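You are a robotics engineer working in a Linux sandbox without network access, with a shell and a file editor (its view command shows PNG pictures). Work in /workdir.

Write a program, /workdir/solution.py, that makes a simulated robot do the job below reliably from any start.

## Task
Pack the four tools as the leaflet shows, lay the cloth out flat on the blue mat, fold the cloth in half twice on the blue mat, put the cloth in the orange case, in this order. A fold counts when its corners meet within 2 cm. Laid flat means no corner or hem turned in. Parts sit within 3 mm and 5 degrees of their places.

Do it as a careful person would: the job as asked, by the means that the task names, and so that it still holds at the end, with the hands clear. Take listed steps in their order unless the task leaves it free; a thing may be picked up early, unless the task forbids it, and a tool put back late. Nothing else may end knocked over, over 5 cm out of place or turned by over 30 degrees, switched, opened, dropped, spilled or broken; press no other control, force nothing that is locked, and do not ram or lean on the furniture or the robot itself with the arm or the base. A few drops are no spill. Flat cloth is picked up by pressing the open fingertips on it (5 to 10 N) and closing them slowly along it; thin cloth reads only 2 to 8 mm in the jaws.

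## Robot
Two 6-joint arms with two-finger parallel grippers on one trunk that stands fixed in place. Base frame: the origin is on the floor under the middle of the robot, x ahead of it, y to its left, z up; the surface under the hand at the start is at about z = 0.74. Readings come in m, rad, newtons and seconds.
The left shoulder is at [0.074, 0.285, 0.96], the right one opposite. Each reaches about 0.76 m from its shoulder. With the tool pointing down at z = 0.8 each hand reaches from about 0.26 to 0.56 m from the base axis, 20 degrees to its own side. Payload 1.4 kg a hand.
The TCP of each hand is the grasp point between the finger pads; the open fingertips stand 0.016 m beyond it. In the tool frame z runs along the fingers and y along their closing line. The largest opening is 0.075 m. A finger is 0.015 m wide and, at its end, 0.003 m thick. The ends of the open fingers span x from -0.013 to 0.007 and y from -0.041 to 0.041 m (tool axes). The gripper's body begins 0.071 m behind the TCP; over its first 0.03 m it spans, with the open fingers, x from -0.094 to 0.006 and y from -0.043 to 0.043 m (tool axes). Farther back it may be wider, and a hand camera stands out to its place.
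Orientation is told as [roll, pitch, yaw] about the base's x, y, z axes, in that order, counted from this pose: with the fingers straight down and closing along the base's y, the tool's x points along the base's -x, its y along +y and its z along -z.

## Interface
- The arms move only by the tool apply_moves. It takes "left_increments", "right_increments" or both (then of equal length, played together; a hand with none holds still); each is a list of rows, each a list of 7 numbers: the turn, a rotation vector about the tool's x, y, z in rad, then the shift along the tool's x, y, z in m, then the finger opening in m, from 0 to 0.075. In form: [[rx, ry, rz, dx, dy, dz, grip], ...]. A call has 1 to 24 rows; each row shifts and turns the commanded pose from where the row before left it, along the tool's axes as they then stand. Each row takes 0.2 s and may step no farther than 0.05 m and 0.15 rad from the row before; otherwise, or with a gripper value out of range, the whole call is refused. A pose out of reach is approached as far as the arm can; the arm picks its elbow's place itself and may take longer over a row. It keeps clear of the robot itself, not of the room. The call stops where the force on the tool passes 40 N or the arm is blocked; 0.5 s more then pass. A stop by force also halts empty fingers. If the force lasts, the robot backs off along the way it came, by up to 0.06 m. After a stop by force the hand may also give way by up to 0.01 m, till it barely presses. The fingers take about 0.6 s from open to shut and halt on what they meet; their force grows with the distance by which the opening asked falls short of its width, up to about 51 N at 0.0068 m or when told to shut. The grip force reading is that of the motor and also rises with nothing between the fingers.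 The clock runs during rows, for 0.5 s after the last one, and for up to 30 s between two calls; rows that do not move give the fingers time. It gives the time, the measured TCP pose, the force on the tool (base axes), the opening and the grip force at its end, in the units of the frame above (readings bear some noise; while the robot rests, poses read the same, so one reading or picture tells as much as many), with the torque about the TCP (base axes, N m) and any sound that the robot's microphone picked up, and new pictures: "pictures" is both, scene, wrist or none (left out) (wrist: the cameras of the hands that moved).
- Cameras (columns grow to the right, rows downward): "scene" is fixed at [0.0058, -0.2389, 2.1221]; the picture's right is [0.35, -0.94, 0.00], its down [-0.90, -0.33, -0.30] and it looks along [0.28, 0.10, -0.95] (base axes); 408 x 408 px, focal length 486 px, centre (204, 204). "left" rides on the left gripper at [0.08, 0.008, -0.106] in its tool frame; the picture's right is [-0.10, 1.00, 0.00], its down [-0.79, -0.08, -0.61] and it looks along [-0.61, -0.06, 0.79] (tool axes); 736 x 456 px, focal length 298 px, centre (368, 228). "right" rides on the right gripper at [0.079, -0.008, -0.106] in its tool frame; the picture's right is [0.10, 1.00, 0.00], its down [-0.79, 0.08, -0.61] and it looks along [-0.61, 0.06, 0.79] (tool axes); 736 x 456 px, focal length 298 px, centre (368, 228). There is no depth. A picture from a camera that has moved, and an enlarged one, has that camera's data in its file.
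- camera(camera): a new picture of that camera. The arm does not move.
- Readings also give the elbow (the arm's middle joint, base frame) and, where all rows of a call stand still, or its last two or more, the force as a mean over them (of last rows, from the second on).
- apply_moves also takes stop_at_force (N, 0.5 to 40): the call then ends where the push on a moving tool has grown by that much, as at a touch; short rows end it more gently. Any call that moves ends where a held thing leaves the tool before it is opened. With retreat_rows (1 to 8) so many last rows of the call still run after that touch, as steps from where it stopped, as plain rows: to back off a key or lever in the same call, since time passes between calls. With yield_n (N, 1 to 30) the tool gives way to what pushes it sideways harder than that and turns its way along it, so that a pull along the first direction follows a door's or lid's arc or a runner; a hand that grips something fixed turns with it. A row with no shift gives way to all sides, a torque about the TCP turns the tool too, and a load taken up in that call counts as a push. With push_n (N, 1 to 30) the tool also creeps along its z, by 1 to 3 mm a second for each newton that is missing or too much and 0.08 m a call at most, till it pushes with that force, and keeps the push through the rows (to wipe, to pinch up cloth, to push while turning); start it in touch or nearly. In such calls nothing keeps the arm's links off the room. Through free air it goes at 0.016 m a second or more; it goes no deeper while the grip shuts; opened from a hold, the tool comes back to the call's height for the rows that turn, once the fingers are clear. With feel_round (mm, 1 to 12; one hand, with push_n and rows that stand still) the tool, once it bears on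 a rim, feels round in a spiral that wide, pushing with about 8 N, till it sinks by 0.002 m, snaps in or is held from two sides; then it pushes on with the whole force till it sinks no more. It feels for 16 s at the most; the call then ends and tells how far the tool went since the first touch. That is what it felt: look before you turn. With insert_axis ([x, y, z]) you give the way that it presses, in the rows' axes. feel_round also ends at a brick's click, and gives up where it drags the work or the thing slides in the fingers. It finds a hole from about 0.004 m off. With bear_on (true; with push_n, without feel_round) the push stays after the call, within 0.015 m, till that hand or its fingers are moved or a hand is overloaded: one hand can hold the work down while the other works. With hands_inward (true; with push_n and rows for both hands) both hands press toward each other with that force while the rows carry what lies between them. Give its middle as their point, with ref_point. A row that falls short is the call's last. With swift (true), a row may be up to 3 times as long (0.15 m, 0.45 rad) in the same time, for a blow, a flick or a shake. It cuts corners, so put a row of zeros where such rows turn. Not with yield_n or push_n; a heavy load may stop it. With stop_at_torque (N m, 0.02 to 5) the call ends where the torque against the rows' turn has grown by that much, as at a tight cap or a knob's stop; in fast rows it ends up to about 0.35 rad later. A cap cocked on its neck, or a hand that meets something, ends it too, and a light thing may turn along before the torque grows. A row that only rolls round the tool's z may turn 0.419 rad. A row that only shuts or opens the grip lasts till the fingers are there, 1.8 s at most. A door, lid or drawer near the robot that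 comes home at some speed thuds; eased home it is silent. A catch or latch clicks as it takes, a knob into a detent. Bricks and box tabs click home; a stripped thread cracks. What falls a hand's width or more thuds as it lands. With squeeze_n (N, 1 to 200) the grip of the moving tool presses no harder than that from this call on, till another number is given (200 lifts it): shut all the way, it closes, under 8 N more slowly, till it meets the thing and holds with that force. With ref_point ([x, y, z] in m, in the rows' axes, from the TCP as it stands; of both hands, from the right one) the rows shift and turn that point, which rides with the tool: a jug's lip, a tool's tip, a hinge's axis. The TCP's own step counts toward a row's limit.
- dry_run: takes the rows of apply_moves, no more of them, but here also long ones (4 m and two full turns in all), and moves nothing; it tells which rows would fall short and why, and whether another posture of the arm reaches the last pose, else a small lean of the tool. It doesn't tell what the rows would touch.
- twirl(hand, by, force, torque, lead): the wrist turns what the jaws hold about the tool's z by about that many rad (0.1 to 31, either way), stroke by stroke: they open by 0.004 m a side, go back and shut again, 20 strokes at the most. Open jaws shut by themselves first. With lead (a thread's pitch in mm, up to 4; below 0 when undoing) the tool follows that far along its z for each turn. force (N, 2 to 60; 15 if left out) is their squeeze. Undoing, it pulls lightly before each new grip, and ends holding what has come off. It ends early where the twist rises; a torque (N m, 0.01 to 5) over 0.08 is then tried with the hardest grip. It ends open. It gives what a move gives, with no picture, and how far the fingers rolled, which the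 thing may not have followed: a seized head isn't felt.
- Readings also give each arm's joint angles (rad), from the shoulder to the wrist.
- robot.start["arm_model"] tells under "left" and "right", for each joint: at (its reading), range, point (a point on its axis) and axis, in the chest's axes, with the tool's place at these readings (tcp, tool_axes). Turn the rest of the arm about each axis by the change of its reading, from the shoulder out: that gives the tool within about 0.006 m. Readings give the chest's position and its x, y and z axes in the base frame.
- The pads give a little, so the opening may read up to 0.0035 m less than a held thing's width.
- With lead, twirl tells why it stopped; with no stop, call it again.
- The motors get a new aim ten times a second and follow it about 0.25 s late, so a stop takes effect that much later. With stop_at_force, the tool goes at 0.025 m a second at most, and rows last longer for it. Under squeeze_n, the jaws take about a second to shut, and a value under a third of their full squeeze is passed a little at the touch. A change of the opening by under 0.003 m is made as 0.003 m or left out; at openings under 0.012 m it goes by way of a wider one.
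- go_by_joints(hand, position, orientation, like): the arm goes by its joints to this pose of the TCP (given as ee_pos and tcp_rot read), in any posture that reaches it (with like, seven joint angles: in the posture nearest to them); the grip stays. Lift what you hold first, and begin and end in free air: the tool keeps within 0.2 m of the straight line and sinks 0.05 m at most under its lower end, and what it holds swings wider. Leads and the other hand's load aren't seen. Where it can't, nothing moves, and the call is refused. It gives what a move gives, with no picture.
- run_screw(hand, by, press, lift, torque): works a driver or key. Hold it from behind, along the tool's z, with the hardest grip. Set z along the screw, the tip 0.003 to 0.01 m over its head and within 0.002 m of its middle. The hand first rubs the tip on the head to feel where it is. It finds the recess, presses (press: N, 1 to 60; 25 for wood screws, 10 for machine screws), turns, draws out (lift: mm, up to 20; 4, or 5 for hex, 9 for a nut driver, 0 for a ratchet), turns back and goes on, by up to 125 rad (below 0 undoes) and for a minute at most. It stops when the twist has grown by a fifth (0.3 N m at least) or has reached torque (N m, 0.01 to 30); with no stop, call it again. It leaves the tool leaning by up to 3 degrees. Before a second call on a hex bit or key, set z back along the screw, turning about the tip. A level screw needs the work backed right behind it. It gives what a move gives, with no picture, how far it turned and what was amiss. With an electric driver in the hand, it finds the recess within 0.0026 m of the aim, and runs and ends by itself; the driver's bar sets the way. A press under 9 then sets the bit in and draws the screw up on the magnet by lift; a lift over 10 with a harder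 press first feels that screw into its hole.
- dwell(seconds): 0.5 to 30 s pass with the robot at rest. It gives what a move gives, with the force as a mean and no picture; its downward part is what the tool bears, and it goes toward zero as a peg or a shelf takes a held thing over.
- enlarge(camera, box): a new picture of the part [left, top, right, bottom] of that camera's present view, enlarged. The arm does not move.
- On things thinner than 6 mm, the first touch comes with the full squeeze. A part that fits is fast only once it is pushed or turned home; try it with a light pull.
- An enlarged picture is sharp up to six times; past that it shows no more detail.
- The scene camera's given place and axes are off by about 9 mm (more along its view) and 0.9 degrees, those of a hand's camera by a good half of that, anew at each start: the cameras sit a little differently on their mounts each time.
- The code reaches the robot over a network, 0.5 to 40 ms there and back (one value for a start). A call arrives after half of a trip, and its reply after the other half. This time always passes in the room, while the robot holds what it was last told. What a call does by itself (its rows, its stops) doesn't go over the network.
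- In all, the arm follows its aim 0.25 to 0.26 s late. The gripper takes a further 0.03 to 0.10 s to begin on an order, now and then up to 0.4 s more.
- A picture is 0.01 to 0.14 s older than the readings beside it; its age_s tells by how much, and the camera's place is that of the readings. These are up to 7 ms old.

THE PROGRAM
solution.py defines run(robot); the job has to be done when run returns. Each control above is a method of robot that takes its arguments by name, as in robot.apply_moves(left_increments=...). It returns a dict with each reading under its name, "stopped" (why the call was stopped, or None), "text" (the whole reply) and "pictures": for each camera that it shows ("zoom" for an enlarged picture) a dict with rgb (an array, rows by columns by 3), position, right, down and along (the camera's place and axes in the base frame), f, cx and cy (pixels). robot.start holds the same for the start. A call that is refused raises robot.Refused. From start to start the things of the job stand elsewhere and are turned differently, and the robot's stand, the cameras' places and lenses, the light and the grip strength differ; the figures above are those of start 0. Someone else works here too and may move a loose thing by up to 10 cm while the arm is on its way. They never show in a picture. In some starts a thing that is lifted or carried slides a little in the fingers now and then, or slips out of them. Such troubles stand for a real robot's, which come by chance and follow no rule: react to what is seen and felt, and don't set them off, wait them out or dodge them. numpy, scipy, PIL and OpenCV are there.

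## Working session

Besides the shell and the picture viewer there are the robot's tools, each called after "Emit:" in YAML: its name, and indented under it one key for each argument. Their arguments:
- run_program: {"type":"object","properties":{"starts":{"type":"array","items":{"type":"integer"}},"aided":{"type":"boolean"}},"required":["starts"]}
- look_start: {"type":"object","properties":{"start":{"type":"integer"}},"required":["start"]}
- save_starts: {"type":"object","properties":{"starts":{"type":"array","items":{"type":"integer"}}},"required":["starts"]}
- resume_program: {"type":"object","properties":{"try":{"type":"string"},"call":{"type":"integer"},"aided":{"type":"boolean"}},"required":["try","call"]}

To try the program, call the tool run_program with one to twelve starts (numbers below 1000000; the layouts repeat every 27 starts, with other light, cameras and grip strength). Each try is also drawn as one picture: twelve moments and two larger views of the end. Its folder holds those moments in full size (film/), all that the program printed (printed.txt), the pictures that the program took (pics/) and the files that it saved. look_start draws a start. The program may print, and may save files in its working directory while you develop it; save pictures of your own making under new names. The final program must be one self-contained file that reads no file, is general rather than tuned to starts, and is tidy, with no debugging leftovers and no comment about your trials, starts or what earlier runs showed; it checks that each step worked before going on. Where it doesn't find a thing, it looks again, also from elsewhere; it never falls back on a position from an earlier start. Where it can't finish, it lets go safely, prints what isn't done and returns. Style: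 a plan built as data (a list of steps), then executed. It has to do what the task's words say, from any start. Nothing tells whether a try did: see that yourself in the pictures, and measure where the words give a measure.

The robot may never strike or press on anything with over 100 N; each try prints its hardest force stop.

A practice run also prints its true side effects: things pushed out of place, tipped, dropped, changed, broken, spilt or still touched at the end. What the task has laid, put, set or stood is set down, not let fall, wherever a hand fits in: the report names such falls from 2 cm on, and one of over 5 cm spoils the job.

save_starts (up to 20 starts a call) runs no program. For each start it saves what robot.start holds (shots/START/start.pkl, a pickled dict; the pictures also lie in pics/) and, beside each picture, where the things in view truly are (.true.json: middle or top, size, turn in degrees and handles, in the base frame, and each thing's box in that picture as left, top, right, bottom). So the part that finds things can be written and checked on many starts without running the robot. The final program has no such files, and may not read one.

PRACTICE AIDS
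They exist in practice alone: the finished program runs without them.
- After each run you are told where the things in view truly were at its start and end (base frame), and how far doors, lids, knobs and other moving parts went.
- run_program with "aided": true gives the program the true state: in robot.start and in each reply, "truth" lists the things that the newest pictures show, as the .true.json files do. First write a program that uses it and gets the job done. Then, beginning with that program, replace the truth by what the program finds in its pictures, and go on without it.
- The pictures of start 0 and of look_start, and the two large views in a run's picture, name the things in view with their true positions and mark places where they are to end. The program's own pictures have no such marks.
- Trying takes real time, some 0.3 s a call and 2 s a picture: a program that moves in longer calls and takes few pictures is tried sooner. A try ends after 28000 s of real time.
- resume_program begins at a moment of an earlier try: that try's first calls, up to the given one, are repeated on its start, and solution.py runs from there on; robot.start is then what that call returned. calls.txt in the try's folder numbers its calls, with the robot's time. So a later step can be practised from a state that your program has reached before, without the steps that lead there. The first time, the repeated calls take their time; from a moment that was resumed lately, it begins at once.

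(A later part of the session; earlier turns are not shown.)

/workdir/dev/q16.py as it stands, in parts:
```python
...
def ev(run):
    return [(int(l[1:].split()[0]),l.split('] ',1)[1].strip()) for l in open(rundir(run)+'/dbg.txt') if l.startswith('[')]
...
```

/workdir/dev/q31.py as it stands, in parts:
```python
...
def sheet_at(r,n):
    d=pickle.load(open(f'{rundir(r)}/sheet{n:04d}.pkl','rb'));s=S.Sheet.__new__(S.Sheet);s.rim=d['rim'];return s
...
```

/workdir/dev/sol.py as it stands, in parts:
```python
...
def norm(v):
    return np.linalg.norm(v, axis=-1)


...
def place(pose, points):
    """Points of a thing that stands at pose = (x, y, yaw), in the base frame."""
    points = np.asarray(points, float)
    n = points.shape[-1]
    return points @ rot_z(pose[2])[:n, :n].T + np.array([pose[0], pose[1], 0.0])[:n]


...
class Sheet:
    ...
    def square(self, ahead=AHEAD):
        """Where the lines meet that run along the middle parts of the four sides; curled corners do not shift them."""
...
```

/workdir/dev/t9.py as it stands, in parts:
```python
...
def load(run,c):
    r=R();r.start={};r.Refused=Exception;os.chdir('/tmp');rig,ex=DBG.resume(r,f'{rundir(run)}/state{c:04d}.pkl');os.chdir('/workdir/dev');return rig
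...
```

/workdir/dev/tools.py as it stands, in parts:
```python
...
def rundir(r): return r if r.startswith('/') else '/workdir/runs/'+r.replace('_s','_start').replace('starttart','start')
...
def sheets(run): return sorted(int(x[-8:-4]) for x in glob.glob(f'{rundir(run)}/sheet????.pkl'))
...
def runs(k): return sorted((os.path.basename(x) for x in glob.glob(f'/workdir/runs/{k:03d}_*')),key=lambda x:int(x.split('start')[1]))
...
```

```bash
cd /workdir/dev; cat src/75_fold.py src/80_plan.py src/60_sheet.py
```

```text
# ------------------------------------------------ folding and stowing the cloth

SLANT, SPINEWARD = along(np.radians([55, -55]))


def check_fold(rig, ahead, breadth):
    """Make sure that the cloth's outline is half a cloth long toward ahead, and of the given breadth."""
    rig.sheet = watch_mat(rig)
    DBG.cloth("once" if breadth > 0.2 else "twice"); DBG.checkpoint(sheet_views=[v.n for v in rig.sheet.views])  #dbg
    lengths, dents, bulges = rig.sheet.sides(ahead)
    errors = lengths - [CLOTH / 2, breadth, CLOTH / 2, breadth]
    if errors.min() < -0.028 or errors.max() > 0.02 or max(dents.max(), bulges.max()) > 0.02:
        raise Trouble("the fold is not neat")


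def lay_doubled(rig, site, way):
    """Lay the cloth, which hangs from its middle line, on a site, with that line toward way."""
    depth = CLOTH / 2 - 0.015
    end = site + (depth - CLOTH / 4) * way
    lay_out(rig, depth, end - (depth + 0.04) * way, end, left_of(way), doubled=True)


def fold_once(rig):
    """Lift the cloth by its middle line and lay it down doubled, at a slant that lets both hands get at it again."""
    pinches = []
    for hand, side in (("right", 0), ("left", 2)):
        spot, inward = rig.sheet.side_middle(AHEAD, side)
        can_turn = abs(wrap(bearing(inward) + bearing(SLANT) - bearing(spot - shoulder(hand)[:2]))) < 2.1
        pinches.append(Pinch(hand, spot + 0.014 * inward, left_of(inward), (2 if can_turn else -2) * inward, play=0.1, leeway=0.0))
    take_cloth(rig, rig.sheet, pinches, [(WIDE, FIRM)], exactly=True)
    DBG.cloth("pinched")  #dbg
    half = (np.abs(left_of(SLANT)) / 2 + SLANT / 4) * CLOTH
    lay_doubled(rig, site_on_mat(rig, [0.42, 0.02 + rig.mat[1] / 3], half, margin=0.009), SLANT)
    topple_ridge(rig, SIDE, SLANT)
    check_fold(rig, SLANT, CLOTH)


def edge_seen(view, spot, inward, level=MAT_Z):
    """Where the cloth begins on the line through a spot, and how much of it is bare up to an upper layer's edge."""
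    lanes, steps = np.linspace(-0.016, 0.016, 17), np.arange(-0.035, 0.06, 0.0004)
    pixels = view.pixels(at(spot + lanes[:, None, None] * left_of(inward) + steps[:, None] * inward, level))
    first = ndimage.median_filter((view.sample(is_yellowish(view.rgb), pixels) > 0.5).argmax(1), 5)
    if first.min() == 0:
        raise Trouble("the cloth has been moved")
    shade = np.log(view.sample(cv2.blur(view.rgb[..., :2].sum(-1), (5, 1)), pixels) + 10)
    line = np.abs(ndimage.convolve1d(shade, np.r_[0.5, [0] * 3, -1, [0] * 3, 0.5])).clip(0, 0.06)
    inside = np.arange(8, 50)
    line = np.take_along_axis(line, np.minimum(first[:, None] + inside, len(steps) - 1), 1)
    ends = [functools.reduce(lambda score, lane: ndimage.maximum_filter1d(score, 5) + lane, line[::way]) for way in (1, -1)]
    DBG.log("line", [round(0.4 * inside[end.argmax()], 1) for end in ends], round(ends[0].max() / len(lanes), 3), round(float(np.median(line)), 3))  #dbg
    bare = 0.0004 * min(inside[end.argmax()] for end in ends) * (ends[0].max() > 0.04 * len(lanes))
    return spot + np.percentile(steps[first], 75) * inward, bare


class Stance:
    """Open fingertips that stand at the cloth's rim and close along it. Their toe is the side that faces outward."""

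    def __init__(self, rig, hand, spot, inward):
        self.rig, self.hand, self.arm, self.spot, self.inward = rig, hand, rig.arms[hand], spot, inward

    def toe_offset(self, R):
        """The way from the TCP to the toe, or to the point under it if the heel is lower."""
        toe = -np.sign(R[:2, 0] @ self.inward) * TOE
        return R @ [toe, 0.0, TIP] - max(2 * toe * R[2, 0], 0) * UP

    @property
    def toe(self):
        return self.arm.pose[0] + self.toe_offset(self.arm.pose[1])

    def pose(self, toe, R):
        return at(toe, MAT_Z) - self.toe_offset(R), R

    def sight(self):
        """How far the toe stands inside the rim, and how far the upper layer ends inside it."""
        toe = self.toe
        rim, bare = edge_seen(self.rig.look(self.hand, closely=True), toe[:2], self.inward, toe[2] - 0.001)
        DBG.log("toe", self.hand, np.round([(toe[:2] - rim) @ self.inward, (toe[:2] - self.spot) @ left_of(self.inward), (rim - self.spot) @ self.inward, bare, toe[2] - MAT_Z], 4) * 1000, np.round(np.degrees(attitude(self.arm.pose[1]))))  #dbg
        return (toe[:2] - rim) @ self.inward, bare

    def take(self, R, newtons, depth, layered=False):
        """From above, set the toe down at a depth inside the rim, or inside the upper layer's edge."""
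        target = edge_seen(self.rig.look(self.hand, learn=False), self.spot, self.inward)[0] + depth * self.inward
        for _ in range(6):
            press_down(self.rig, {self.hand: self.pose(target, R)}, newtons)
            inside, bare = self.sight()
            error = np.array([inside - depth - layered * bare, (self.toe[:2] - self.spot) @ left_of(self.inward)])
            if abs(error[0]) < 0.0018 and abs(error[1]) < 0.003:
                return inside
            target = target - 0.75 * np.clip(error, -0.012, 0.012) @ [self.inward, left_of(self.inward)]
        raise Trouble("the fingers find no footing at the cloth's rim")

    def step_on_lower_layer(self, on_heel, on_toe):
        """Draw the upper layer back with the heel till the toe is over the lower one, and rock onto the toe."""
        inside = self.take(on_heel, 5.0, -0.0055, layered=True)
        target = self.toe[:2]
        for _ in range(6):
            if inside > 0.0008:
                break
            target = target + (0.002 - inside) * self.inward
            self.rig.go(self.hand, *self.arm.pressing(*self.pose(target, on_heel), 5.0, 2.0 * self.inward), step=0.005, rest=1)
            inside = self.sight()[0]
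        DBG.cloth("bared")  #dbg
        self.rig.go(self.hand, *self.arm.pressing(*self.pose(self.toe[:2], on_toe), FIRM), rows=5, rest=1)
        if self.sight()[0] < -0.0015:
            raise Trouble("the lower layer could not be bared")


def fold_again(rig):
    """Lift the doubled cloth by its short middle line and lay it down in four layers.

    A pinch takes only the layer that it stands on and what lies above, so one hand must stand on the lower layer.
    """
    middles = {"right": rig.sheet.side_middle(SLANT, 3), "left": rig.sheet.side_middle(SLANT, 1)}
    edge, crease = (Stance(rig, hand, spot + 0.0025 * left_of(SLANT), inward) for hand, (spot, inward) in middles.items())
    poses = plan_pinches(rig, rig.sheet, [
        Pinch(stance.hand, stance.spot + 0.01 * stance.inward, left_of(stance.inward), weight * stance.inward, play=0.1, leeway=0.0, tilt=tilt)
        for stance, weight, tilt in ((edge, 9, 0.5), (crease, 3, 0.25))], WIDE, force=FIRM)
    if poses is None:
        raise Trouble("the hands have no room at the doubled cloth")
    on_heel, (p, R), aside = aim(attitude(poses["right"][1])[0], -0.1), poses["left"], rot_z(0.4)
    rig.travel({"right": (edge.pose(edge.spot, on_heel)[0] + 0.035 * UP, on_heel, WIDE),
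                "left": (shoulder("left") + aside @ (p - shoulder("left")) + 0.05 * UP, aside @ R, WIDE)}, rest=1)
    edge.step_on_lower_layer(on_heel, poses["right"][1])
    rig.go("left", p + 0.05 * UP, R)
    for depth in (0.0025, 0.005, 0.008):
        rig.go("left", p + 0.03 * UP, R, WIDE, rest=1)
        crease.take(R, FIRM, depth)
        close_on_cloth(rig, poses, dict.fromkeys(poses, np.zeros(3)), WIDE, FIRM)
        rig.shift(poses, 0.025 * UP, step=0.02, rest=1)
        poses = {"left": (p, R)}
        if rig.arms["left"].holding:
            break
    view = rig.look("right", learn=False)
    beneath = place((*edge.spot, bearing(edge.inward)), box(np.linspace(0.012, 0.022, 5), np.linspace(-0.015, 0.015, 9), (MAT_Z,)))
    left_behind = view.sample(is_yellowish(view.rgb), view.pixels(beneath)).mean()
    DBG.log("beneath", round(left_behind, 2), [arm.opening for arm in rig.arms.values()]); DBG.cloth("pinched"); rig.look("left", learn=False)  #dbg
    if left_behind > 0.85 or not all(arm.holding for arm in rig.arms.values()):
        raise Trouble("the doubled cloth could not be pinched")
    lay_doubled(rig, site_on_mat(rig, [max(rig.mat[0] - 0.06, 0.355), 0.02 + 0.7 * rig.mat[1]], CLOTH / 4 + 0.03), SPINEWARD)
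    rig.shift(SIDE, np.zeros(3), grip=0.026, rows=2, rest=1)
    rig.shift(SIDE, 0.07 * UP, step=0.018)
    check_fold(rig, SPINEWARD, CLOTH / 2)


def take_spine(rig, sheet, width=0.034, bank=0.9):
    """Bank the right hand, push its lower finger along the mat to the folded cloth's spine, and shut it there."""
    def pose(angles, inside, height=0.0):
        R = aim(*parts(angles))
        lower_tip = turned(R, np.array([0.0, 0.0, TIP]) - np.sign(R[..., 2, 1:2]) * [0.0, width / 2 + 0.0035, 0.0])
        return at(spine + inside * inward, MAT_Z + height) - lower_tip + TOE * np.abs(R[..., 2, :1]) * UP, R

    def cost(angles):
        postures = np.array([arm.joints_for(*pose(angles, *where)) for where in ((-0.015, 0.03), (0.012, 0.0))])
        return (norm((angles - wanted) / [0.5, 0.3, 0.5]) ** 2
                + 6 * rig.lack({"right": postures}, width, gap=0.014, slack=0.05).max(0) ** 2)

    arm, (spine, inward) = rig.arms["right"], sheet.side_middle(SPINEWARD, 1)
    wanted = np.array([bearing(-left_of(inward)), 0.0, bank])
    angles = minimise(cost, [wanted], 0.2)
    DBG.log("scoop", np.round(np.degrees(angles - wanted)), round(cost(angles), 2))  #dbg
    rig.travel({"right": (*pose(angles, -0.015, 0.035), width)}, rest=1)
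    sheet.trimmed([rig.look("right", learn=False)], 0.85)
    press_down(rig, {"right": pose(angles, -0.012)}, 2.5)
    inside = 0.012
    for _ in range(3):
        rig.go("right", *arm.pressing(*pose(angles, inside), 2.5, 2.0 * inward), step=0.007, rest=1)
        short = (pose(angles, 0.004)[0] - arm.pose[0])[:2] @ inward
        DBG.log("slid", round(short, 4))  #dbg
        if short < 0.004:
            break
        inside += min(short, 0.012)
    rig.set_grip("right", 0.0, rest=2)
    rig.carry([{"right": (arm.tip + at(0.008 * inward, 0.025), (angles[0], 0, 0.3))}], step=0.02, rest=1)
    if not arm.holding:
        raise Trouble("the folded cloth could not be pinched")
    return inward


def stow_cloth(rig):
    """Draw the folded cloth by its spine over the rim into the case, so low that it trails flat."""
    rig.park("left")
    find_case(rig)
    middle, inward = rig.poses[CASE.name][0][:2], take_spine(rig, rig.sheet)
    rig.look("right", learn=False); DBG.cloth("taken")  #dbg
    arm, way, drag = rig.arms["right"], -left_of(AHEAD), 0.12
    tail, last_tail = arm.tip[:2] + drag * inward, middle + (CLOTH / 4 - 0.01 - drag) * way
    reach = norm(last_tail - tail)
    curve = interpolate.CubicHermiteSpline([0, 1], [tail, last_tail], [-0.7 * reach * inward, 1.3 * reach * way])
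    heading, stops = attitude(arm.pose[1])[0] - bearing(-inward), []
    for share in np.linspace(0, 1, 16)[1:]:
        forward_way = unit(curve(share, 1))
        spot = curve(share) + drag * forward_way
        height = np.interp((spot - middle) @ way, [-0.19, -0.13, -0.03, 0.03, 0.06], [0.04, 0.07, 0.075, 0.045, 0.012])
        stops.append({"right": (at(spot, MAT_Z + height), heading + bearing(forward_way))})
    carry_cloth(rig, stops, step=0.018)
    rig.shift(["right"], np.zeros(3), grip=0.03, rows=2, rest=1)
    rig.shift(["right"], 0.08 * UP, step=0.018)
    DBG.cloth("stowed")  #dbg


def check_case(rig):
    """Make sure that the cloth lies folded on the case's floor."""
    p, R = pose = rig.poses[CASE.name]
    walls = [carried(box((x - half_x, x + half_x), (y - half_y, y + half_y), (0, top - TABLE_Z)), *pose)
             for (x, y), (half_x, half_y), top in CASE_WALLS]
    spots, views = patch_of_table(p[:2] + [0.02, 0.0], 0.11, 0.09), []
    for _ in range(3):
        views.append(rig.survey("right", spots, (0.22, 0.35), upright=2, away_from=[view.p for view in views]))
    sheet = Sheet([view.behind(walls) for view in views], FLOOR_Z + 0.004)
    DBG.log("incase", np.round(np.abs((at(sheet.rim, 0.0) - p) @ R)[:, :2].max(0), 3)); sheet.sides(-left_of(AHEAD))  #dbg
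    if np.abs((at(sheet.rim, 0.0) - p) @ R)[:, :2].max() > 0.11 or not 0.21 < sheet.area < 0.32:
        raise Trouble("the cloth does not lie folded in the case")


def check_tools(rig):
    """Make sure that all tools are still down in their pockets."""
    spots, views = [chained(rig.poses[CASE.name], tool.pocket)[0] + rise * UP for tool in TOOLS for rise in (0, tool.height)], []
    astray = TOOLS
    while astray and len(views) < 3:
        views.append(rig.survey("right", spots, (0.25, 0.45), lowest=0.92, away_from=[view.p for view in views]))
        astray = [tool for tool in astray if not is_packed(rig, tool, views[-1:])]
    if astray:
        raise Trouble("not in its pocket: " + ", ".join(tool.name for tool in astray))


# ------------------------------------------------------------------ the plan

# If a step fails, the work goes on from so many steps back; it ends once that step has used up its tries.
Step = collections.namedtuple("Step", "name action back tries")
PLAN = [Step("get to know the mat and the arms", calibrate, 0, 3),
        Step("find the leaflet", find_leaflet, 0, 3),
        Step("find the case", find_case, 0, 3),
        Step("find the tools", find_tools, 0, 3),
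        *[Step("pack the " + tool.name, functools.partial(pack_tool, tool=tool), 0, 2) for tool in TOOLS],
        Step("lay the cloth out flat", spread_cloth, 0, 3),
        Step("fold the cloth once", fold_once, 1, 8),
        Step("fold the cloth again", fold_again, 2, 6),
        Step("put the cloth in the case", stow_cloth, 3, 4),
        Step("check the cloth in the case", check_case, 4, 3),
        Step("check the tools in the case", check_tools, 0, 2)]


def let_go(rig):
    """Set down what the hands hold of the cloth; if they cannot get to the mat, open them where they are."""
    try:
        put_cloth_down(rig)
    except Trouble:
        for hand, arm in rig.arms.items():
            rig.set_grip(hand, max(arm.grip, WIDE), rest=1)


def run(robot):
    rig, index, failures = Rig(robot), 0, collections.Counter()
    rig, index = DBG.begin(rig, robot)  #dbg
    while index < len(PLAN):
        step = PLAN[index]
        try:
            step.action(rig)
            index += 1
        except Exception as trouble:
            DBG.log("TROUBLE", repr(trouble), where(trouble)); DBG.cloth("failed")  #dbg
            print("Could not %s: %s." % (step.name, trouble))
            let_go(rig)
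            failures[step.name] += 1
            if failures[step.name] == step.tries:
                print("Not done: %s." % "; ".join(step.name for step in PLAN[index:]))
                return
            index -= step.back
    print("All done.")
# ------------------------------------------------------- the cloth's outline

CLOTH = 0.308
AHEAD = np.array([1.0, 0.0])


class Corner:
    """A convex point of the cloth's outline; its flaw is below one if it looks like a free corner."""

    def __init__(self, sheet, index):
        self.index, self.point = index, sheet.rim[index]
        self.stretches = [sheet.stretch(index, way) for way in (1, -1)]
        self.lengths = [norm(stretch[-1] - stretch[0]) for stretch in self.stretches]
        self.inward = unit(sum(unit(sheet.walk(index, way, 0.03)[-1] - self.point) for way in (1, -1)))
        fits = [self.fitted([sheet.walk(index, way, reach)[3:] for way in (1, -1)]) for reach in (0.045, 0.08)]
        self.flaw, self.angle, self.apex = min(fits, key=lambda fit: fit[0])

    def fitted(self, arms):
        ways = np.array([unit(arm[len(arm) // 2:].mean(0) - arm[:len(arm) // 2].mean(0)) for arm in arms])
        angle = np.arccos(np.clip(ways[0] @ ways[1], -1, 1))
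        gaps = [normal @ (arm.mean(0) - self.point) for normal, arm in zip(left_of(ways), arms)]
        apex = self.point + np.linalg.lstsq(left_of(ways), gaps, rcond=0.1)[0]
        bluntness = (self.point - apex) @ self.inward
        flaws = (angle - np.pi / 2) / 0.4, max(bluntness - 0.003, 0) / 0.008, max(0.06 - min(self.lengths), 0) / 0.03
        return np.linalg.norm(flaws), angle, apex


class Sheet:
    """The patch of the table that the cloth covers in all of some views.

    Its area is told as a share of the whole cloth's, and its rim runs anticlockwise.
    """

    CELL, RIM_STEP = 0.0015, 0.002
    ORIGIN, CELLS = np.array([0.15, -0.62]), (920, 420)

    def __init__(self, views, level=MAT_Z + 0.002):
        rows, columns = np.indices(self.CELLS)
        grid = at(self.ORIGIN + self.CELL * np.dstack([columns, rows]), level)
        cloth, self.bare = np.zeros(self.CELLS, bool), np.zeros(self.CELLS, bool)
        for view in views:
            pixels = view.pixels(grid)
            inside = ((pixels > 1) & (pixels < view.size - 2)).all(-1)
            pixels = pixels[inside]
            free, yellow = view.free(pixels), is_cloth(view.rgb)
            cloth[inside] |= free & (view.sample(yellow, pixels) > 0.5)
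            self.bare[inside] |= free & (view.sample(~yellow & ~is_yellowish(view.rgb), pixels) > 0.5)
        found = patches(grown(grown(cloth & ~self.bare, -1), 1), 0.002 / self.CELL ** 2)
        if not found:
            raise Trouble("the cloth is not in view")
        self.views, self.mask = views, ndimage.binary_fill_holes(found[0])
        self.area = self.mask.sum() * (self.CELL / CLOTH) ** 2
        inside, outside = (cv2.distanceTransform(m.astype(np.uint8), cv2.DIST_L2, 5) for m in (self.mask, ~self.mask))
        self.depths = (inside - outside) * self.CELL
        self.hidden = self.spots(grown(self.mask, 3) & grown(~cloth & ~self.bare & ~self.mask, -1))
        rim = ndimage.gaussian_filter1d(outline(self.mask)[0][::-1] * self.CELL + self.ORIGIN, 1.2, 0, mode="wrap")
        run = np.r_[0, np.cumsum(norm(np.diff(rim, axis=0)))]
        self.rim = np.array([np.interp(np.arange(0, run[-1], self.RIM_STEP), run, x) for x in rim.T]).T
        self.middle = self.spots(self.mask).mean(0)
        DBG.dump("sheet", dict(rim=self.rim, views=[getattr(v, "n", 0) for v in views], hidden=self.hidden))  #dbg

    def spots(self, mask):
        return self.ORIGIN + self.CELL * np.argwhere(mask)[:, ::-1]

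    def depth(self, points):
        """How far points lie inside the rim."""
        cells = (np.asarray(points) - self.ORIGIN) / self.CELL
        return ndimage.map_coordinates(self.depths, [cells[..., 1], cells[..., 0]], order=1, mode="nearest")

    def walk(self, index, way, length):
        return self.rim[(index + way * np.arange(int(length / self.RIM_STEP))) % len(self.rim)]

    def stretch(self, index, way):
        """The rim from a point on, for as long as it runs straight."""
        points = self.walk(index, way, 1.25 * CLOTH)
        offsets = points - points[0]
        chords = unit(offsets)
        strays = np.abs(np.tril(left_of(chords) @ offsets.T)).max(1)
        bent = np.flatnonzero(strays > 0.008 + 0.03 * norm(offsets))
        if not len(bent):
            return points
        last = np.abs(offsets[:bent[0]] @ left_of(chords[bent[0]])).argmax()
        return points[:max(last, bent[0] - 20, 2) + 1]

    def corners(self):
        back, ahead = (unit(np.roll(self.rim, k, 0) - self.rim) for k in (9, -9))
        turn = np.arctan2((left_of(-back) * ahead).sum(1), (-back * ahead).sum(1))
        peaks = (turn == ndimage.maximum_filter1d(turn, 21, mode="wrap")) & (turn > 0.6)
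        return [Corner(self, index) for index in np.flatnonzero(peaks)]

    def footing(self, pose, width, reach):
        """The least shift that puts a hand's open fingertips wholly on the cloth, or as much so as may be."""
        ends = carried(box((-0.007, 0.007), (-width / 2 - 0.0015, width / 2 + 0.0015), (TIP,)), *pose)[:, :2]
        shifts = box(*[np.arange(-reach, reach + 1e-6, 0.002)] * 2, (0,))[:, :2]
        depth = self.depth(ends + shifts[:, None]).min(1)
        return shifts[(norm(shifts) + 6 * np.maximum(0.006 - depth, 0)).argmin()]

    def frame(self, ahead=AHEAD):
        """The corners of the least rectangle around the rim, anticlockwise from the near right one, facing ahead."""
        points = cv2.boxPoints(cv2.minAreaRect((self.rim * 1000).astype(np.float32))) / 1000.0
        offsets = points - points.mean(0)
        return points[np.argsort(wrap(bearing(offsets) - bearing(ahead)))]

    def quad(self, ahead=AHEAD):
        """The rim's outermost points toward the frame's corners."""
        frame = self.frame(ahead)
        outward = unit(frame - np.roll(frame, 1, 0)) + unit(frame - np.roll(frame, -1, 0))
        return self.rim[(self.rim @ outward.T).argmax(0)]

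    def square(self, ahead=AHEAD):
        """Where the lines meet that run along the middle parts of the four sides; curled corners do not shift them."""
        frame, lines = self.frame(ahead), []
        for start, end in zip(frame, np.roll(frame, -1, 0)):
            way = unit(end - start)
            run, depth = (self.rim - start) @ way, (self.rim - start) @ left_of(way)
            near = (np.abs(run / norm(end - start) - 0.5) < 0.36) & (depth < 0.04)
            run, depth, weights = run[near], depth[near], None
            for _ in range(3):
                slope, offset = np.polyfit(run, depth, 1, w=weights)
                weights = 1 / (1 + np.maximum(depth - slope * run - offset, 0) / 0.002)
            normal = left_of(way + slope * left_of(way))
            lines.append(np.r_[normal, normal @ (start + offset * left_of(way))])
        return np.array([np.linalg.solve(pair[:, :2], pair[:, 2]) for pair in np.stack([np.roll(lines, 1, 0), lines], 1)])

    def side_middle(self, ahead, side):
        """The rim's point halfway along the right, far, left or near side (0 to 3), and the way inward from it."""
        start, end = np.roll(self.square(ahead), -side, 0)[:2]
        middle, inward = (start + end) / 2, left_of(unit(end - start))
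        return middle - self.depth([middle + 0.01 * inward])[0] * inward + 0.01 * inward, inward

    def sides(self, ahead=AHEAD):
        """The lengths of the quad's right, far, left and near side, and how far the rim caves in and bulges at each."""
        quad = self.quad(ahead)
        depths = self.depth(np.linspace(quad, np.roll(quad, -1, 0), 21, axis=1)[:, 2:-2])
        DBG.log("sides", *[np.round(x * 1000).astype(int) for x in (norm(np.roll(quad, -1, 0) - quad), -depths.min(1), depths.max(1))], round(self.area, 3), np.round(self.middle, 3))  #dbg
        return norm(np.roll(quad, -1, 0) - quad), -depths.min(1), depths.max(1)

    def trimmed(self, views, least):
        """The outline that more views leave, which must keep a least share of its area."""
        sheet = Sheet(self.views + views)
        DBG.log("trimmed", round(sheet.area / self.area, 3))  #dbg
        if sheet.area < least * self.area:
            raise Trouble("the cloth has been moved")
        return sheet
```

```bash
cd /workdir/dev; cat q34.py; python q34.py 56 49 2>&1 | head -120
```

```text
from q31 import *
import ast
def tips(r):
    E=ev(r);sh=sheets(r);rows={k:[] for k in range(4)};obs={k:[] for k in range(4)};C=None;off=np.zeros(2)
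    for n,l in E:
        if l.startswith('cloth once'): break
        if l.startswith('checkpoint') and 'spreading' in l:
            st=pickle.load(open(f'{rundir(r)}/state{n:04d}.pkl','rb'));T=st['truth'];m=st['rig']['mat']
            tomine=lambda X:S.place((*m[:2],m[2]),X[:,:2]-T['blue mat']['top'][:2]);C=np.array(T['cloth']['own_corners']);P=tomine(C)
            s=sheet_at(r,max(k for k in sh if k<=n));a=cv2.contourArea((s.rim*1000).astype(np.float32))/308**2
            if a>0.85:
              q=s.square()
              for k in range(4):
                d=S.norm(q-P[k]).min()*1000;z=C[k,2]*1000-743
                rows[k].append('^' if z>7 and d<25 else 'u' if d>14 and z<5 else '?' if d>14 else '.')
        elif l.startswith('cloth ') and C is not None: P=tomine(cornersof(l)/1000)
        if l.startswith('PINCH') and C is not None:
            for h,(w,(hd,t),p) in ast.literal_eval(l[l.index('{'):]).items():
                if w<0.0006: continue
                u=S.along(np.radians(hd));d=(P-p)*1000
                for k in range(4):
                    a,b=abs(d[k]@u),abs(d[k]@S.left_of(u))
                    if a<55 and b<60: rows[k].append(' [%d,%d]'%(a,b))
    for k in range(4):
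        t=''.join(rows[k])
        if re.search(r'[.^u?]{2}',t): print(r[1:3],r[-3:],t)
for k in sys.argv[1:]:
    for r in runs(int(k)): tips(r)
56 110  [0,41] [13,20] [39,16] [30,49].....
56 110  [46,42] [35,21] [44,11].....
56 110  [25,14] [38,30] [54,45] [29,25].uuu.
56 110  [21,46] [1,43].....
56 111  [39,36] [41,31]............
56 111  [35,48] [45,28]?^u^...^u.^.
56 111  [49,35]....... [49,27].....
56 111  [31,5] [38,35]....... [46,29].....
56 114 ....
56 114  [35,50] [43,30]u...
56 114  [36,58] [39,53] [43,32]u...
56 114  [6,26]uuu.
56 117  [26,59] [53,7] [49,43]^^.^^.
56 117  [50,40] [41,23] [39,34]......
56 117  [37,3] [41,40]......
56 117  [52,31] [6,49] [34,55]......
56 120  [41,52] [39,20] [36,6] [25,52]....... [48,29]....
56 120 ^^^^^^^ [46,29]u..u
56 120  [11,46] [28,1] [3,20]?^^^^^^ [52,14]^^^^
56 120  [15,33] [19,33]....... [16,52] [22,48]....
56 121  [12,38] [10,36]...... [44,29].
56 121  [28,27] [4,32] [23,14]uuuuuu.
56 121  [42,5] [42,29]...... [16,50].
56 121  [15,32] [35,50]uuuuuu [44,31]u
56 123  [17,31]....
56 123 u [45,30]...
56 123 . [41,33]...
56 123  [10,29]u...
56 125 .u.... [47,29] [15,59]...
56 125  [52,38] [14,35]uuuuuu [37,58].uu
56 125  [39,33]...... [40,56] [42,31]u..
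56 125  [37,3]...... [44,37] [44,34]...
56 127  [51,10]u^^..
56 127  [3,9] [29,18] [8,39] [10,33].^^^^
56 127  [49,39] [39,32]u.u..
56 127  [19,26].....
56 129  [49,4] [28,34].....
56 129  [23,25] [23,35] [10,52].....
56 129  [29,55] [54,20] [25,45]...u.
56 129  [40,10].....
56 130  [43,26]u [37,32].....
56 130  [13,43] [3,53]? [39,33].....
56 130 . [43,35].....
56 130  [8,42]u [22,39]...u.
56 133  [16,31] [24,29].u. [32,51] [5,24]
56 133  [6,57] [44,21]uuu [51,14] [50,8] [36,50]
56 133  [50,13] [26,5]... [29,43] [5,46] [32,23]
56 133  [40,7] [34,40]..u [16,47] [53,9] [19,39]
49 201  [30,26]. [19,33]^.... [16,29]u...
49 201  [5,39] [26,12] [6,33]u?????^??^
49 201  [41,15]^.........
49 201  [33,6]^ [19,30]u.... [16,33]....
49 202  [10,35] [4,50] [29,21] [18,33]..... [15,30]....
49 202  [6,31] [20,42] [15,34]..... [16,33]....
49 202  [6,4] [17,42] [18,48] [24,57] [20,28]u....u..u
49 202  [1,28] [5,17] [27,29] [24,52] [28,10] [9,24] [15,34]u.uuuuuuu
49 204  [36,52]..... [20,32].....
49 204  [22,9] [0,26]?uuuuuu.u.
49 204  [17,31].u....u...
49 204  [30,3]..... [16,36].....
49 205  [5,35].?.. [17,34]^^^^^^^^
49 205  [35,37] [32,26] [20,3] [5,38]^???^^^^ [5,29]^??^
49 205  [14,2] [3,29]uu...... [17,33]u...
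49 205  [9,1] [16,7]^^^^ [18,24]^^^^^^^^
49 206  [24,6] [22,28]^......... [33,0]^u.. [13,31]
49 206  [2,48] [35,40] [11,23] [45,27] [18,3]^^^^^^^^^^???^
49 206  [29,10] [26,27] [52,34] [28,8] [24,31]u.... [17,28]u........
49 206  [49,53] [22,51] [31,56]uu^.^ [16,28]u.^.. [31,27]uu.. [15,31]
49 207  [29,41]..... [14,32]..u.. [14,35]uu......
49 207  [7,37]..... [23,32]uuuu....u. [6,37]uuu
49 207  [14,24] [48,16] [7,25]????^^^^^^^^^^^ [16,30]uu.
49 207  [38,5] [15,31]????^..... [51,21]u...uuu.
49 208  [44,50] [48,36] [25,36].........
49 208  [51,30] [7,35]^^^^^^^^^
49 208  [6,45] [25,29]..... [19,25]....
49 208  [20,33] [25,38] [17,30]^^^^^ [12,32]u..^
49 210  [28,45].. [17,33]u.
49 210 .. [15,32]u.
49 210  [10,28]....
49 210  [40,11]??^^
49 211  [13,17] [31,24] [7,39]?u^^^
49 211  [6,50]... [19,31]u.
49 211  [18,49]... [19,28]..
49 211  [52,55] [41,55] [15,21].u...
```

```bash
cd /workdir/dev; cat > q35.py <<'E'
from q31 import *
def tips(r):
    E=ev(r);sh=sheets(r);rows={k:[] for k in range(4)};last=None
    for n,l in E:
        if l.startswith('cloth once'): break
        if l.startswith('cloth laid'): last='L'
        if l.startswith('checkpoint') and 'spreading' in l:
            st=pickle.load(open(f'{rundir(r)}/state{n:04d}.pkl','rb'));T=st['truth'];m=st['rig']['mat']
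            tomine=lambda X:S.place((*m[:2],m[2]),X[:,:2]-T['blue mat']['top'][:2]);C=np.array(T['cloth']['own_corners']);P=tomine(C)
            s=sheet_at(r,max(k for k in sh if k<=n));a=cv2.contourArea((s.rim*1000).astype(np.float32))/308**2
            if a>0.85:
              q=s.square();face=np.sign(sum(P[i,0]*P[(i+1)%4,1]-P[i,1]*P[(i+1)%4,0] for i in range(4)))
              for k in range(4):
                d=S.norm(q-P[k]).min()*1000;z=C[k,2]*1000-743
                rows[k].append((('|'+'AB'[int(face>0)]+' ') if last else '')+'%d/%d'%(d,z))
              last=None
    for k in range(4):
        t=' '.join(rows[k])
        zs=[int(x) for x in re.findall(r'/(-?\d+)',t)];ds=[int(x) for x in re.findall(r'(\d+)/',t)]
        if sum(z>7 or d>14 for z,d in zip(zs,ds))>=3: print(r[1:3],r[-3:],k,t)
for k in sys.argv[1:]:
    for r in runs(int(k)): tips(r)
E
python q35.py 56 49 2>&1 | cut -c1-200; python - <<'E'
import pickle,glob
f=sorted(glob.glob('/workdir/runs/056_start127/state*.pkl'))[-1]
print(pickle.load(open(f,'rb'))['truth']['cloth'])
E
```

```text
56 111 1 |B 30/6 18/8 17/4 11/9 10/6 10/5 12/3 |B 17/11 17/3 9/6 7/13 10/5
56 114 3 |A 22/0 29/0 28/0 3/0
56 117 0 |A 11/9 10/8 4/6 5/10 4/8 3/6
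56 120 1 |B 5/13 4/13 5/13 2/13 3/13 5/13 2/13 |B 25/0 2/3 1/7 21/4
56 120 2 |B 26/22 18/21 5/10 6/11 5/11 3/11 5/16 |B 6/15 5/16 3/14 6/12
56 121 1 |A 23/0 23/0 21/0 22/0 19/0 22/0 |A 9/0
56 121 3 |A 26/0 41/3 26/0 26/0 24/0 44/4 |A 30/2
56 125 1 |A 41/0 34/3 28/0 29/0 19/0 32/0 |A 5/0 23/0 40/3
56 127 0 |B 16/3 13/11 20/15 9/6 5/1
56 127 1 |B 7/5 4/12 5/14 13/10 10/10
56 133 1 |A 54/0 66/0 45/0
49 201 1 |B 48/0 |B 32/15 31/12 29/13 25/15 27/14 |B 23/16 30/12 27/15 23/12
49 202 3 |A 16/1 13/1 18/1 15/1 16/1 |A 16/1 19/3 17/3 14/2
49 204 1 |A 34/9 54/2 46/0 46/4 39/0 |A 23/0 22/0 8/0 20/0 12/0
49 205 0 |B 7/7 14/6 6/6 1/5 |B 5/13 0/15 6/12 9/11 |B 2/11 11/11 7/11 2/11
49 205 1 |B 24/15 33/14 30/12 26/11 |B 21/13 24/12 21/13 20/13 |B 23/13 25/12 25/12 23/12
49 205 3 |B 21/19 10/16 13/16 12/15 |B 4/11 3/11 6/11 12/11 |B 5/11 5/11 6/11 4/11
49 206 0 |B 4/8 2/0 5/0 4/0 4/0 |B 4/0 1/0 1/0 2/0 3/0 |B 16/8 17/0 3/6 2/4
49 206 1 |B 12/20 11/20 10/20 11/20 12/20 |B 11/20 14/21 14/21 14/21 15/21 |B 27/19 25/19 25/19 23/19
49 206 3 |B 39/0 30/2 19/25 3/5 3/13 |B 20/0 10/4 14/9 1/5 2/5 |B 16/0 17/0 5/0 9/0
49 207 0 |A 1/0 4/0 2/0 1/0 2/0 |A 7/0 4/0 37/0 6/0 2/0 |A 21/0 20/0 4/0 8/0 4/0 |A 4/0 3/0 7/0
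49 207 1 |A 3/0 4/0 4/0 5/0 7/0 |A 18/0 31/-1 34/0 17/0 9/0 |A 13/0 11/3 13/0 25/0 10/0 |A 35/0 35/0 19/0
49 207 2 |A 21/7 26/7 25/7 29/9 9/13 |A 7/12 7/13 7/12 6/11 5/13 |A 17/14 9/12 10/13 3/11 6/12 |A 14/0 21/0 11/0
49 207 3 |A 32/9 32/9 31/9 28/8 20/16 |A 3/1 0/1 1/1 5/0 6/1 |A 16/0 3/2 3/2 2/3 30/0 |A 21/0 21/0 1/0
49 208 1 |B 6/10 5/11 7/11 4/11 6/11 |B 8/11 6/13 8/12 3/10
49 208 3 |B 12/8 9/8 10/9 6/8 4/9 |B 16/0 13/0 8/-1 6/12
49 210 3 |B 55/37 81/28 |B 3/11 2/10
49 211 0 |A 31/7 18/0 9/14 |A 5/12 0/9
{'name': 'cloth', 'centre': [0.353, -0.034, 0.748], 'corners': [[0.242, -0.02, 0.745], [0.327, -0.134, 0.744], [0.457, -0.052, 0.747], [0.371, 0.07, 0.757]], 'top_z': 0.772, 'own_corners': [[0.242, -0.02, 0.745], [0.268, -0.006, 0.755], [0.261, -0.008, 0.743], [0.25, -0.013, 0.745]], 'lies_open': 0.25}
```

```bash
cd /workdir/dev; cat x0.py e30.py e24.py lim.py src/05_dbg.py; python q31.py 56 | cut -c1-420
```

```text
import glob as _glob
def cached(rig,robot):
    for f in sorted(_glob.glob('/workdir/runs/*/calib*.pkl'))[::-1]+_glob.glob('/workdir/runs/011_start*/state0028.pkl'):
        st=_thaw(_pickle.load(open(f,'rb')))
        if np.allclose(st['scene']['position'],robot.start['pictures']['scene']['position']):
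            for h,a in rig.arms.items():
                for k in('model','spread','sightings'): setattr(a,k,st['arms'][h][k])
            rig.mat=st['rig']['mat'];DBG.truth.update({**st['truth'],**DBG.truth});return True
def find_state(robot):
    best=None
    for f in sorted(_glob.glob('/workdir/runs/*/state*.pkl'))[::-1][:600]:
        st=_pickle.load(open(f,'rb'))
        d=sum(norm(st['arms'][h]['reading'][0]-robot.start[h+'_ee_pos']) for h in SIDE)+abs(st.get('t',robot.start['time_s'])-robot.start['time_s'])*0.002
        if d<0.003 and (best is None or d<best[0]): best=d,f
    print(best[1][-32:]);return DBG.resume(robot,best[1])
def resync(rig):
    for h,a in rig.arms.items():
        p,R=a.reading;r=rig.robot.go_by_joints(hand=h,position=[float(x) for x in p],orientation=[float(x) for x in Rotation.from_matrix(R@DOWN).as_euler('xyz')]);a.command=(p,R);a.read(r)
def blocks(rig):
    _blocks(rig);rig.blocks={k:b if type(b) is list else [b] for k,b in rig.blocks.items()}
def _blocks(rig):
    rig.blocks.pop('case',None);T=DBG.truth;l=T['case leaflet'];rig.blocks['leaflet']=Block([*l['centre'][:2],np.radians(l['yaw']+90)],(0.0965,0.21),1.005,lean=0.4)
    c=np.array(T['service case']['centre'][:2])
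    for k,(d,h) in enumerate((((0,.104),(.143,.002)),((0,-.104),(.143,.002)),((-.141,0),(.002,.106)),((.104,0),(.039,.106)))): rig.blocks['case%d'%k]=Block([*(c+d),0],h,0.776)
    rig.blocks['packed']=Block([c[0]+0.102,c[1],0],(0.026,0.095),0.85)
    rig.blocks['tray']=Block([rig.mat[0]+0.02,rig.mat[1]+0.585,0],(0.085,0.065),0.77)
    rig.blocks.pop('tools',None)
    for n,r,t in(('screen spray',0.018,0.847),('module puller',0.03,0.805),('dusting brush',0.021,0.83),('pocket torch',0.014,0.825)):
        if n in T: rig.blocks[n]=Block([*T[n]['centre'][:2],0],(0,0),t,radius=r)
VIEWS=[[0.41, 0.04, 0.9, 0.27, 0.5, -0.08],[0.35, 0.15, 0.9, 1.16, 0.52, 0.67],[0.36, 0.34, 0.89, -0.09, -0.21, 0.6],[0.3, 0.19, 0.95, 1.44, -0.1, 0.42],[0.5, 0.26, 0.95, 0.73, 0.24, 0.95],[0.39, 0.3, 0.9, 1.43, 0.63, -0.62]]
def park0(rig,h): rig.park(h)
def calibrate0(rig,robot,hands=('right','left')):
    rig.mat=m=find_mat([View(robot.start['pictures'][c]) for c in('scene','left','right')])
    if DBG.truth: rig.mat=m=np.r_[DBG.truth['blue mat']['top'][:2],0]
    for h in SIDE: rig.look(h)
    park0(rig,'left')
    for h in hands:
        s=SIDE[h]
        for c in VIEWS:
            rig.travel({h:([c[0]+0.5*(m[0]-0.41),m[1]*0.8+s*c[1],c[2]],aim(-s*c[3],c[4],0,-s*c[5]),None)},rest=1)
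            rig.look(h)
        if h!=hands[-1]: park0(rig,h)
    DBG.dump('calib',dict(arms={h:vars(a) for h,a in rig.arms.items()},rig=dict(mat=rig.mat),truth=DBG.truth,scene=dict(position=DBG.scene['position'])))
def run(robot):
    rig,extra=find_state(robot);resync(rig)
    truth_things(rig) if 0 else None
    rig.sheet=watch_mat(rig);DBG.cloth("flat0");DBG.cloth("once")
    try: fold_again(rig)
    except Trouble as t: DBG.log("TROUBLE",t,where(t));print(t);DBG.cloth("failed")
def truth_things(rig):
    T=DBG.truth;fence(rig);rig.blocks.pop('unseen');d=rig.mat[:2]-T['blue mat']['top'][:2]
    if 'case leaflet' in T:
        l=T['case leaflet'];rig.blocks[LEAFLET.name]=[Block((*(l['centre'][:2]+d),np.radians(l['yaw']+90)),LEAFLET_HALF,LEAFLET_TOP,radius=0.006,lean=LEAFLET_LEAN)]
    rig.packed={t.name for t in TOOLS};note_case(rig,standing(rig.mat[:2]+[-0.072,-0.335],0))
    for t in TOOLS:
        if t.name in T: rig.blocks['loose '+t.name]=t.blocks(standing(T[t.name]['centre'][:2]+d,np.radians(T[t.name]['yaw']+90*(t.name!='dusting brush'))))
def _begin(rig,robot):
    if type(robot).__name__!='Mock' and cached(rig,robot): fence(rig);rig.park('left')
    else: calibrate(rig);DBG.dump('calib',dict(arms={h:vars(a) for h,a in rig.arms.items()},rig=dict(mat=rig.mat),truth=DBG.truth,scene=dict(position=DBG.scene['position'])))
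    truth_things(rig)
    return rig,8
DBG.begin=_begin
import sys as _sys
class _Time(BaseException): pass
_w0=watch_mat
def watch_mat(rig):
    if DBG.t>LIMIT and _sys._getframe(1).f_code.co_name=='spread_cloth': raise _Time('time')
    return _w0(rig)
LIMIT=520
np.set_printoptions(legacy='1.25',suppress=True,linewidth=200)
import pickle as _pickle, time as _time, json as _json
def _freeze(o):
    if isinstance(o,dict): return {k:_freeze(v) for k,v in o.items()}
    if type(o) in(list,tuple): return type(o)(_freeze(v) for v in o)
    if globals().get(type(o).__name__) is type(o) and hasattr(o,'__dict__'): return {'__cls__':type(o).__name__,**_freeze(vars(o))}
    return o
def _thaw(o):
    if isinstance(o,dict):
        d={k:_thaw(v) for k,v in o.items()}
        if '__cls__' in d:
            c=globals()[d.pop('__cls__')];x=c.__new__(c);vars(x).update(d);return x
        return d
    if type(o) in(list,tuple): return type(o)(_thaw(v) for v in o)
    return o
class _Proxy:
    def __init__(s,r): s._r=r; s.start=r.start; s.Refused=r.Refused
    def __getattr__(s,n):
        f=getattr(s._r,n)
        def g(**k):
            t=_time.time(); r=f(**k); DBG.n+=1; DBG.real+=_time.time()-t
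            if r.get('truth'):
                for x in r['truth']: DBG.truth[x['name']]=x
            if 'time_s' in r: DBG.t=r['time_s']
            odd=[f'{a}: {r[a]}' for a in r if 'out of reach' in a or 'sound' in a or 'heard' in a]
            if r.get('stopped'): odd.append('STOP '+r['stopped'])
            if odd and n!='dry_run': DBG.log('!!',*odd)
            return r
        return g
class _Dbg:
    f=None;n=0;t=0;real=0;truth={};k=0;t0=_time.time()
    def start(s,rig):
        s.rig=rig; s.raw=rig.robot; s.scene=getattr(s,'scene',None) or rig.robot.start['pictures']['scene']; rig.robot=_Proxy(rig.robot); s.f=open('dbg.txt','w')
        for x in rig.robot.start.get('truth') or []: s.truth[x['name']]=x
    def log(s,*a):
        print(f'[{s.n} {s.t:.0f}s {_time.time()-s.t0:.0f}r]',*a,file=s.f,flush=True)
    def view(s,hand,v,pic):
        a=s.rig.arms.get(hand)
        d=dict(hand=hand,n=s.n,p=v.p,R=v.R,f=v.f,centre=v.centre,gain=v.gain,mat=s.rig.mat,truth=dict(s.truth))
        if a: d.update(pose=a.pose,lens=a.lens(),opening=a.opening,q=a.q,model=a.model,poses={h:(b.pose,b.opening) for h,b in s.rig.arms.items()})
        _pickle.dump(d,open(f'v{s.n:04d}.pkl','wb')); v.n=s.n
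    def off(s,name,pose):
        t=s.truth.get(name)
        if not t or 'blue mat' not in s.truth: return ''
        p,R=pose;c=np.array([0.037,0,0.018]) if name=='service case' else np.array([0,0,t['size'][2]/2]);m=s.rig.mat;q=p+R@c
        q=place((0,0,-m[2]),q-[m[0],m[1],0])+[*s.truth['blue mat']['top'][:2],0];yaw=np.degrees(bearing(R[:,0])-m[2])-t['yaw']-90*(name!='dusting brush')
        return f"off {np.round((q-t['centre'])*1000,1)} {wrap(yaw,180)*(name[-5:] not in 'spray torch'):.1f}"
    def shape(s,v,shape,pose):
        g=np.indices(v.size//2).reshape(2,-1).T*2.0;m=(shape.beyond(v,g,pose)<0).reshape(v.size//2).T;im=np.clip(v.rgb*1.5,0,255)[::2,::2].copy();im[m&~grown(m,-1)]=255;im[v.blocked[::2,::2]]*=0.5
        s.image(shape.name[-4:],im)
    def rel(s,name):
        t=s.truth.get(name);c=s.truth.get('service case')
        return f"true {np.round((np.array(t['centre'])-c['centre']+[0.037,0,0.014-t['size'][2]/2])*1000).astype(int)} yaw {t['yaw']} tilt {t['tilt']}" if t and c else ''
    def cloth(s,tag):
        c=s.truth.get('cloth')
        if c: s.log('cloth',tag,(np.array(c['own_corners'])*1000).round().astype(int).tolist(),c['lies_open'],c['top_z'])
    def image(s,name,im):
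        cv2.imwrite(f'd{s.n:04d}_{name}.jpg',np.clip(im,0,255).astype(np.uint8)[...,::-1] if im.ndim==3 else np.clip(im,0,255).astype(np.uint8),[cv2.IMWRITE_JPEG_QUALITY,90])
    def begin(s,rig,robot): return rig,0
    def dump(s,name,obj): _pickle.dump(_freeze(obj),open(f'{name}{s.n:04d}.pkl','wb'))
    def checkpoint(s,**extra):
        s.rig.robot.dwell(seconds=0.5)
        st=dict(arms={h:vars(a) for h,a in s.rig.arms.items()},rig={k:v for k,v in vars(s.rig).items() if k not in('robot','arms','reply','sheet')},n=s.n,t=s.t,extra=extra,truth=s.truth,scene=dict(position=s.scene['position']))
        _pickle.dump(_freeze(st),open(f'state{s.n:04d}.pkl','wb')); s.log('checkpoint',s.n,*extra)
    def resume(s,robot,path):
        st=_thaw(_pickle.load(open(path,'rb')));rig=Rig.__new__(Rig);vars(rig).update(st['rig']);rig.robot=robot;rig.jammed=False;rig.arms={}
        for h,d in st['arms'].items(): rig.arms[h]=Arm.__new__(Arm);rig.arms[h].adrift=False;vars(rig.arms[h]).update(d)
        rig.blocks={k:b if type(b) is list else [b] for k,b in rig.blocks.items()};rig.sheet=None;rig.bumped=False;vars(rig).setdefault('poses',{});rig.packed=set(vars(rig).get('packed',[]));[vars(a).setdefault('load',None) for a in rig.arms.values()]
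        s.truth=st['truth'];s.n=st['n'];s.scene=st['scene'];s.start(rig)
        return rig,st['extra']
DBG=_Dbg()

def _guard(f):
    def run(robot):
        try: f(robot)
        except BaseException as e:
            import traceback;DBG.log(traceback.format_exc());print('EXC',repr(e)[:100],[x.lineno for x in traceback.extract_tb(e.__traceback__)])
    return run
def where(e):
    import traceback;return [f'{x.name}:{x.lineno}' for x in traceback.extract_tb(e.__traceback__)][1:]
056 110  OPEN a44
 LAY a40
 LAY a46
 LAY a86 45/-2 b10,6,2,0 | s+55x a93 13/4 b6,2,0,1 | IRON rT lT a91 21/0 b4,4,0,6 | s+53x a99 -3/2 b3,0,1,19 | IRON lT a98 1/2 b0,1,0,3 FLAT
056 111  OPEN a76
 LAY a79
 LAY a89 18/3 b27,8,3,1 | s-50x a97 2/2 b13,8,2,1 | IRON rT rT a95 1/6 b15,8,3,8 | s+36x a98 -3/4 b11,4,0,6 | IRON rT a99 -3/3 b9,5,1,6 | s-40x a99 -1/0 b11,6,2,4 | IRON rT a99 -2/-1 b13,5,3,7
 LAY a94 11/2 b19,4,3,4 | s-47x a99 -4/0 b20,4,3,7 | IRON rT a100 -3/-1 b10,3,3,8 | s+35x a101 -4/-2 b9,1,2,5 | s-25x a102 -5/-4 b12,2,2,3 FLAT
056 114  OPEN a73
 LAY a89 24/2 b4,5,12,6 | s+55x a98 -4/4 b4,2,20,6 | IRON lT a99 0/-1 b3,2,17,0 | s-55x a99 0/0 b2,4,8,0 FLAT
056 117  OPEN a47
 LAY a49
 LAY a73
 LAY a90 15/3 b5,7,3,10 | s-46x a95 3/2 b7,7,4,7 | IRON rT rT lT a98 2/1 b0,2,4,7 | s+34y a96 11/-6 b1,0,9,13 | IRON lT lT a97 3/2 b3,4,2,1 | s+32x a100 -3/1 b4,2,0,1 FLAT
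056 120  OPEN a35
 LAY a44
 LAY a56
 LAY a87 27/6 b4,1,5,9 | s+24x a92 12/9 b4,3,2,13 | IRON rT lT a96 1/6 b2,3,2,5 | s-28x a98 -3/4 b3,1,3,7 | IRON lT a94 6/10 b0,3,1,5 | s+53x a95 -2/13 b3,0,0,5 | s-46y a98 3/-2 b11,5,5,7
 LAY a75
 LAY a69
 LAY a87 17/15 b2,1,13,8 | s-55x a95 0/10 b2,4,3,1 | s+40x a96 -4/13 b2,5,2,4 | s+55y a96 8/-3 b1,11,17,3 | IRON rT lT
056 121  OPEN a46
 LAY a71
 LAY a56
 LAY a51
 LAY a67
 LAY a82 22/19 b9,0,6,5 | s-55x a91 3/15 b18,7,10,2 | IRON rT lT a96 2/3 b19,4,10,3 | s+55x a98 -4/7 b18,0,12,1 | IRON rT lT a99 0/-2 b16,2,15,1 | s+53x a99 -5/6 b16,3,12,2 | IRON rT lT a98 0/-1 b27,2,15,0
 LAY a73
 LAY a92 14/4 b15,6,12,3 | s+55x
056 123  OPEN a81 -2/43 b5,25,5,3 | s-55y a83 17/26 b11,15,1,1 | s-38y a83 15/27 b21,9,0,3 | s+55y a86 16/6 b19,10,17,6
 LAY a95 7/2 b12,4,7,7 | s-35x a99 -2/0 b5,4,5,3 | s+28x a100 -4/1 b2,3,0,4 FLAT
056 125  OPEN a64
 LAY a89 8/19 b0,5,3,1 | s+55y a94 9/3 b9,14,10,3 | IRON rT rT lT a84 28/20 b5,5,0,0 | s-27x a99 -2/1 b19,0,1,3 | IRON rT a100 -1/0 b15,2,3,2 | s+48x a101 -3/0 b13,2,0,0 | IRON rT a100 0/-3 b19,3,2,0
 LAY a60
 LAY a60
 LAY a73
 LAY a90 26/0 b4,4,9,7 | s-55x a96 6/1 b1,6,1,16 | IRON lT a98 3/-1 b2,5,1,21 | s+23x
056 127  OPEN a64
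 LAY a84 13/26 b4,4,13,22 | s-55y a87 22/6 b17,5,1,11 | IRON rT lT a87 16/16 b2,0,3,8 | s-34y a89 23/4 b16,3,4,9 | IRON rF lF lT a99 3/-3 b3,3,5,9 | s+51x a100 -4/2 b1,2,1,8 FLAT
056 129  OPEN a55
 LAY a74
 LAY a72
 LAY a84 19/20 b18,5,12,7 | s-39y a90 20/-5 b13,11,10,7 | IRON rT rT lT lT a92 13/0 b4,10,5,2 | s-27x a95 6/0 b0,7,5,2 | IRON rT a96 7/-1 b3,7,7,2 | s-29x a99 1/-1 b1,6,5,2 FLAT
056 130  OPEN a59
 LAY a81 15/16 b18,11,8,29 | s+29y a83 21/2 b15,9,6,39 | s+26x a87 3/12 b14,19,5,37 | s-55y a84 16/16 b12,15,7,37
 LAY a77
 LAY a94 6/5 b2,9,2,3 | s-36x a99 -4/3 b4,6,2,4 | s+28x a99 -3/1 b4,11,2,4 | IRON rT a99 0/-1 b4,19,1,5 | s-46x a101 -6/0 b1,6,2,6 FLAT
056 133  OPEN a37
 LAY a41
 LAY a81 35/6 b10,51,1,12 | s-43x a96 -5/7 b4,41,7,12 | s+35x a96 -5/8 b1,41,13,8 | s-24x a97 -7/6 b5,33,6,14
 LAY a68
 LAY a61
 LAY a66
 LAY a47 !a pose is out of the r a27 OPEN
```

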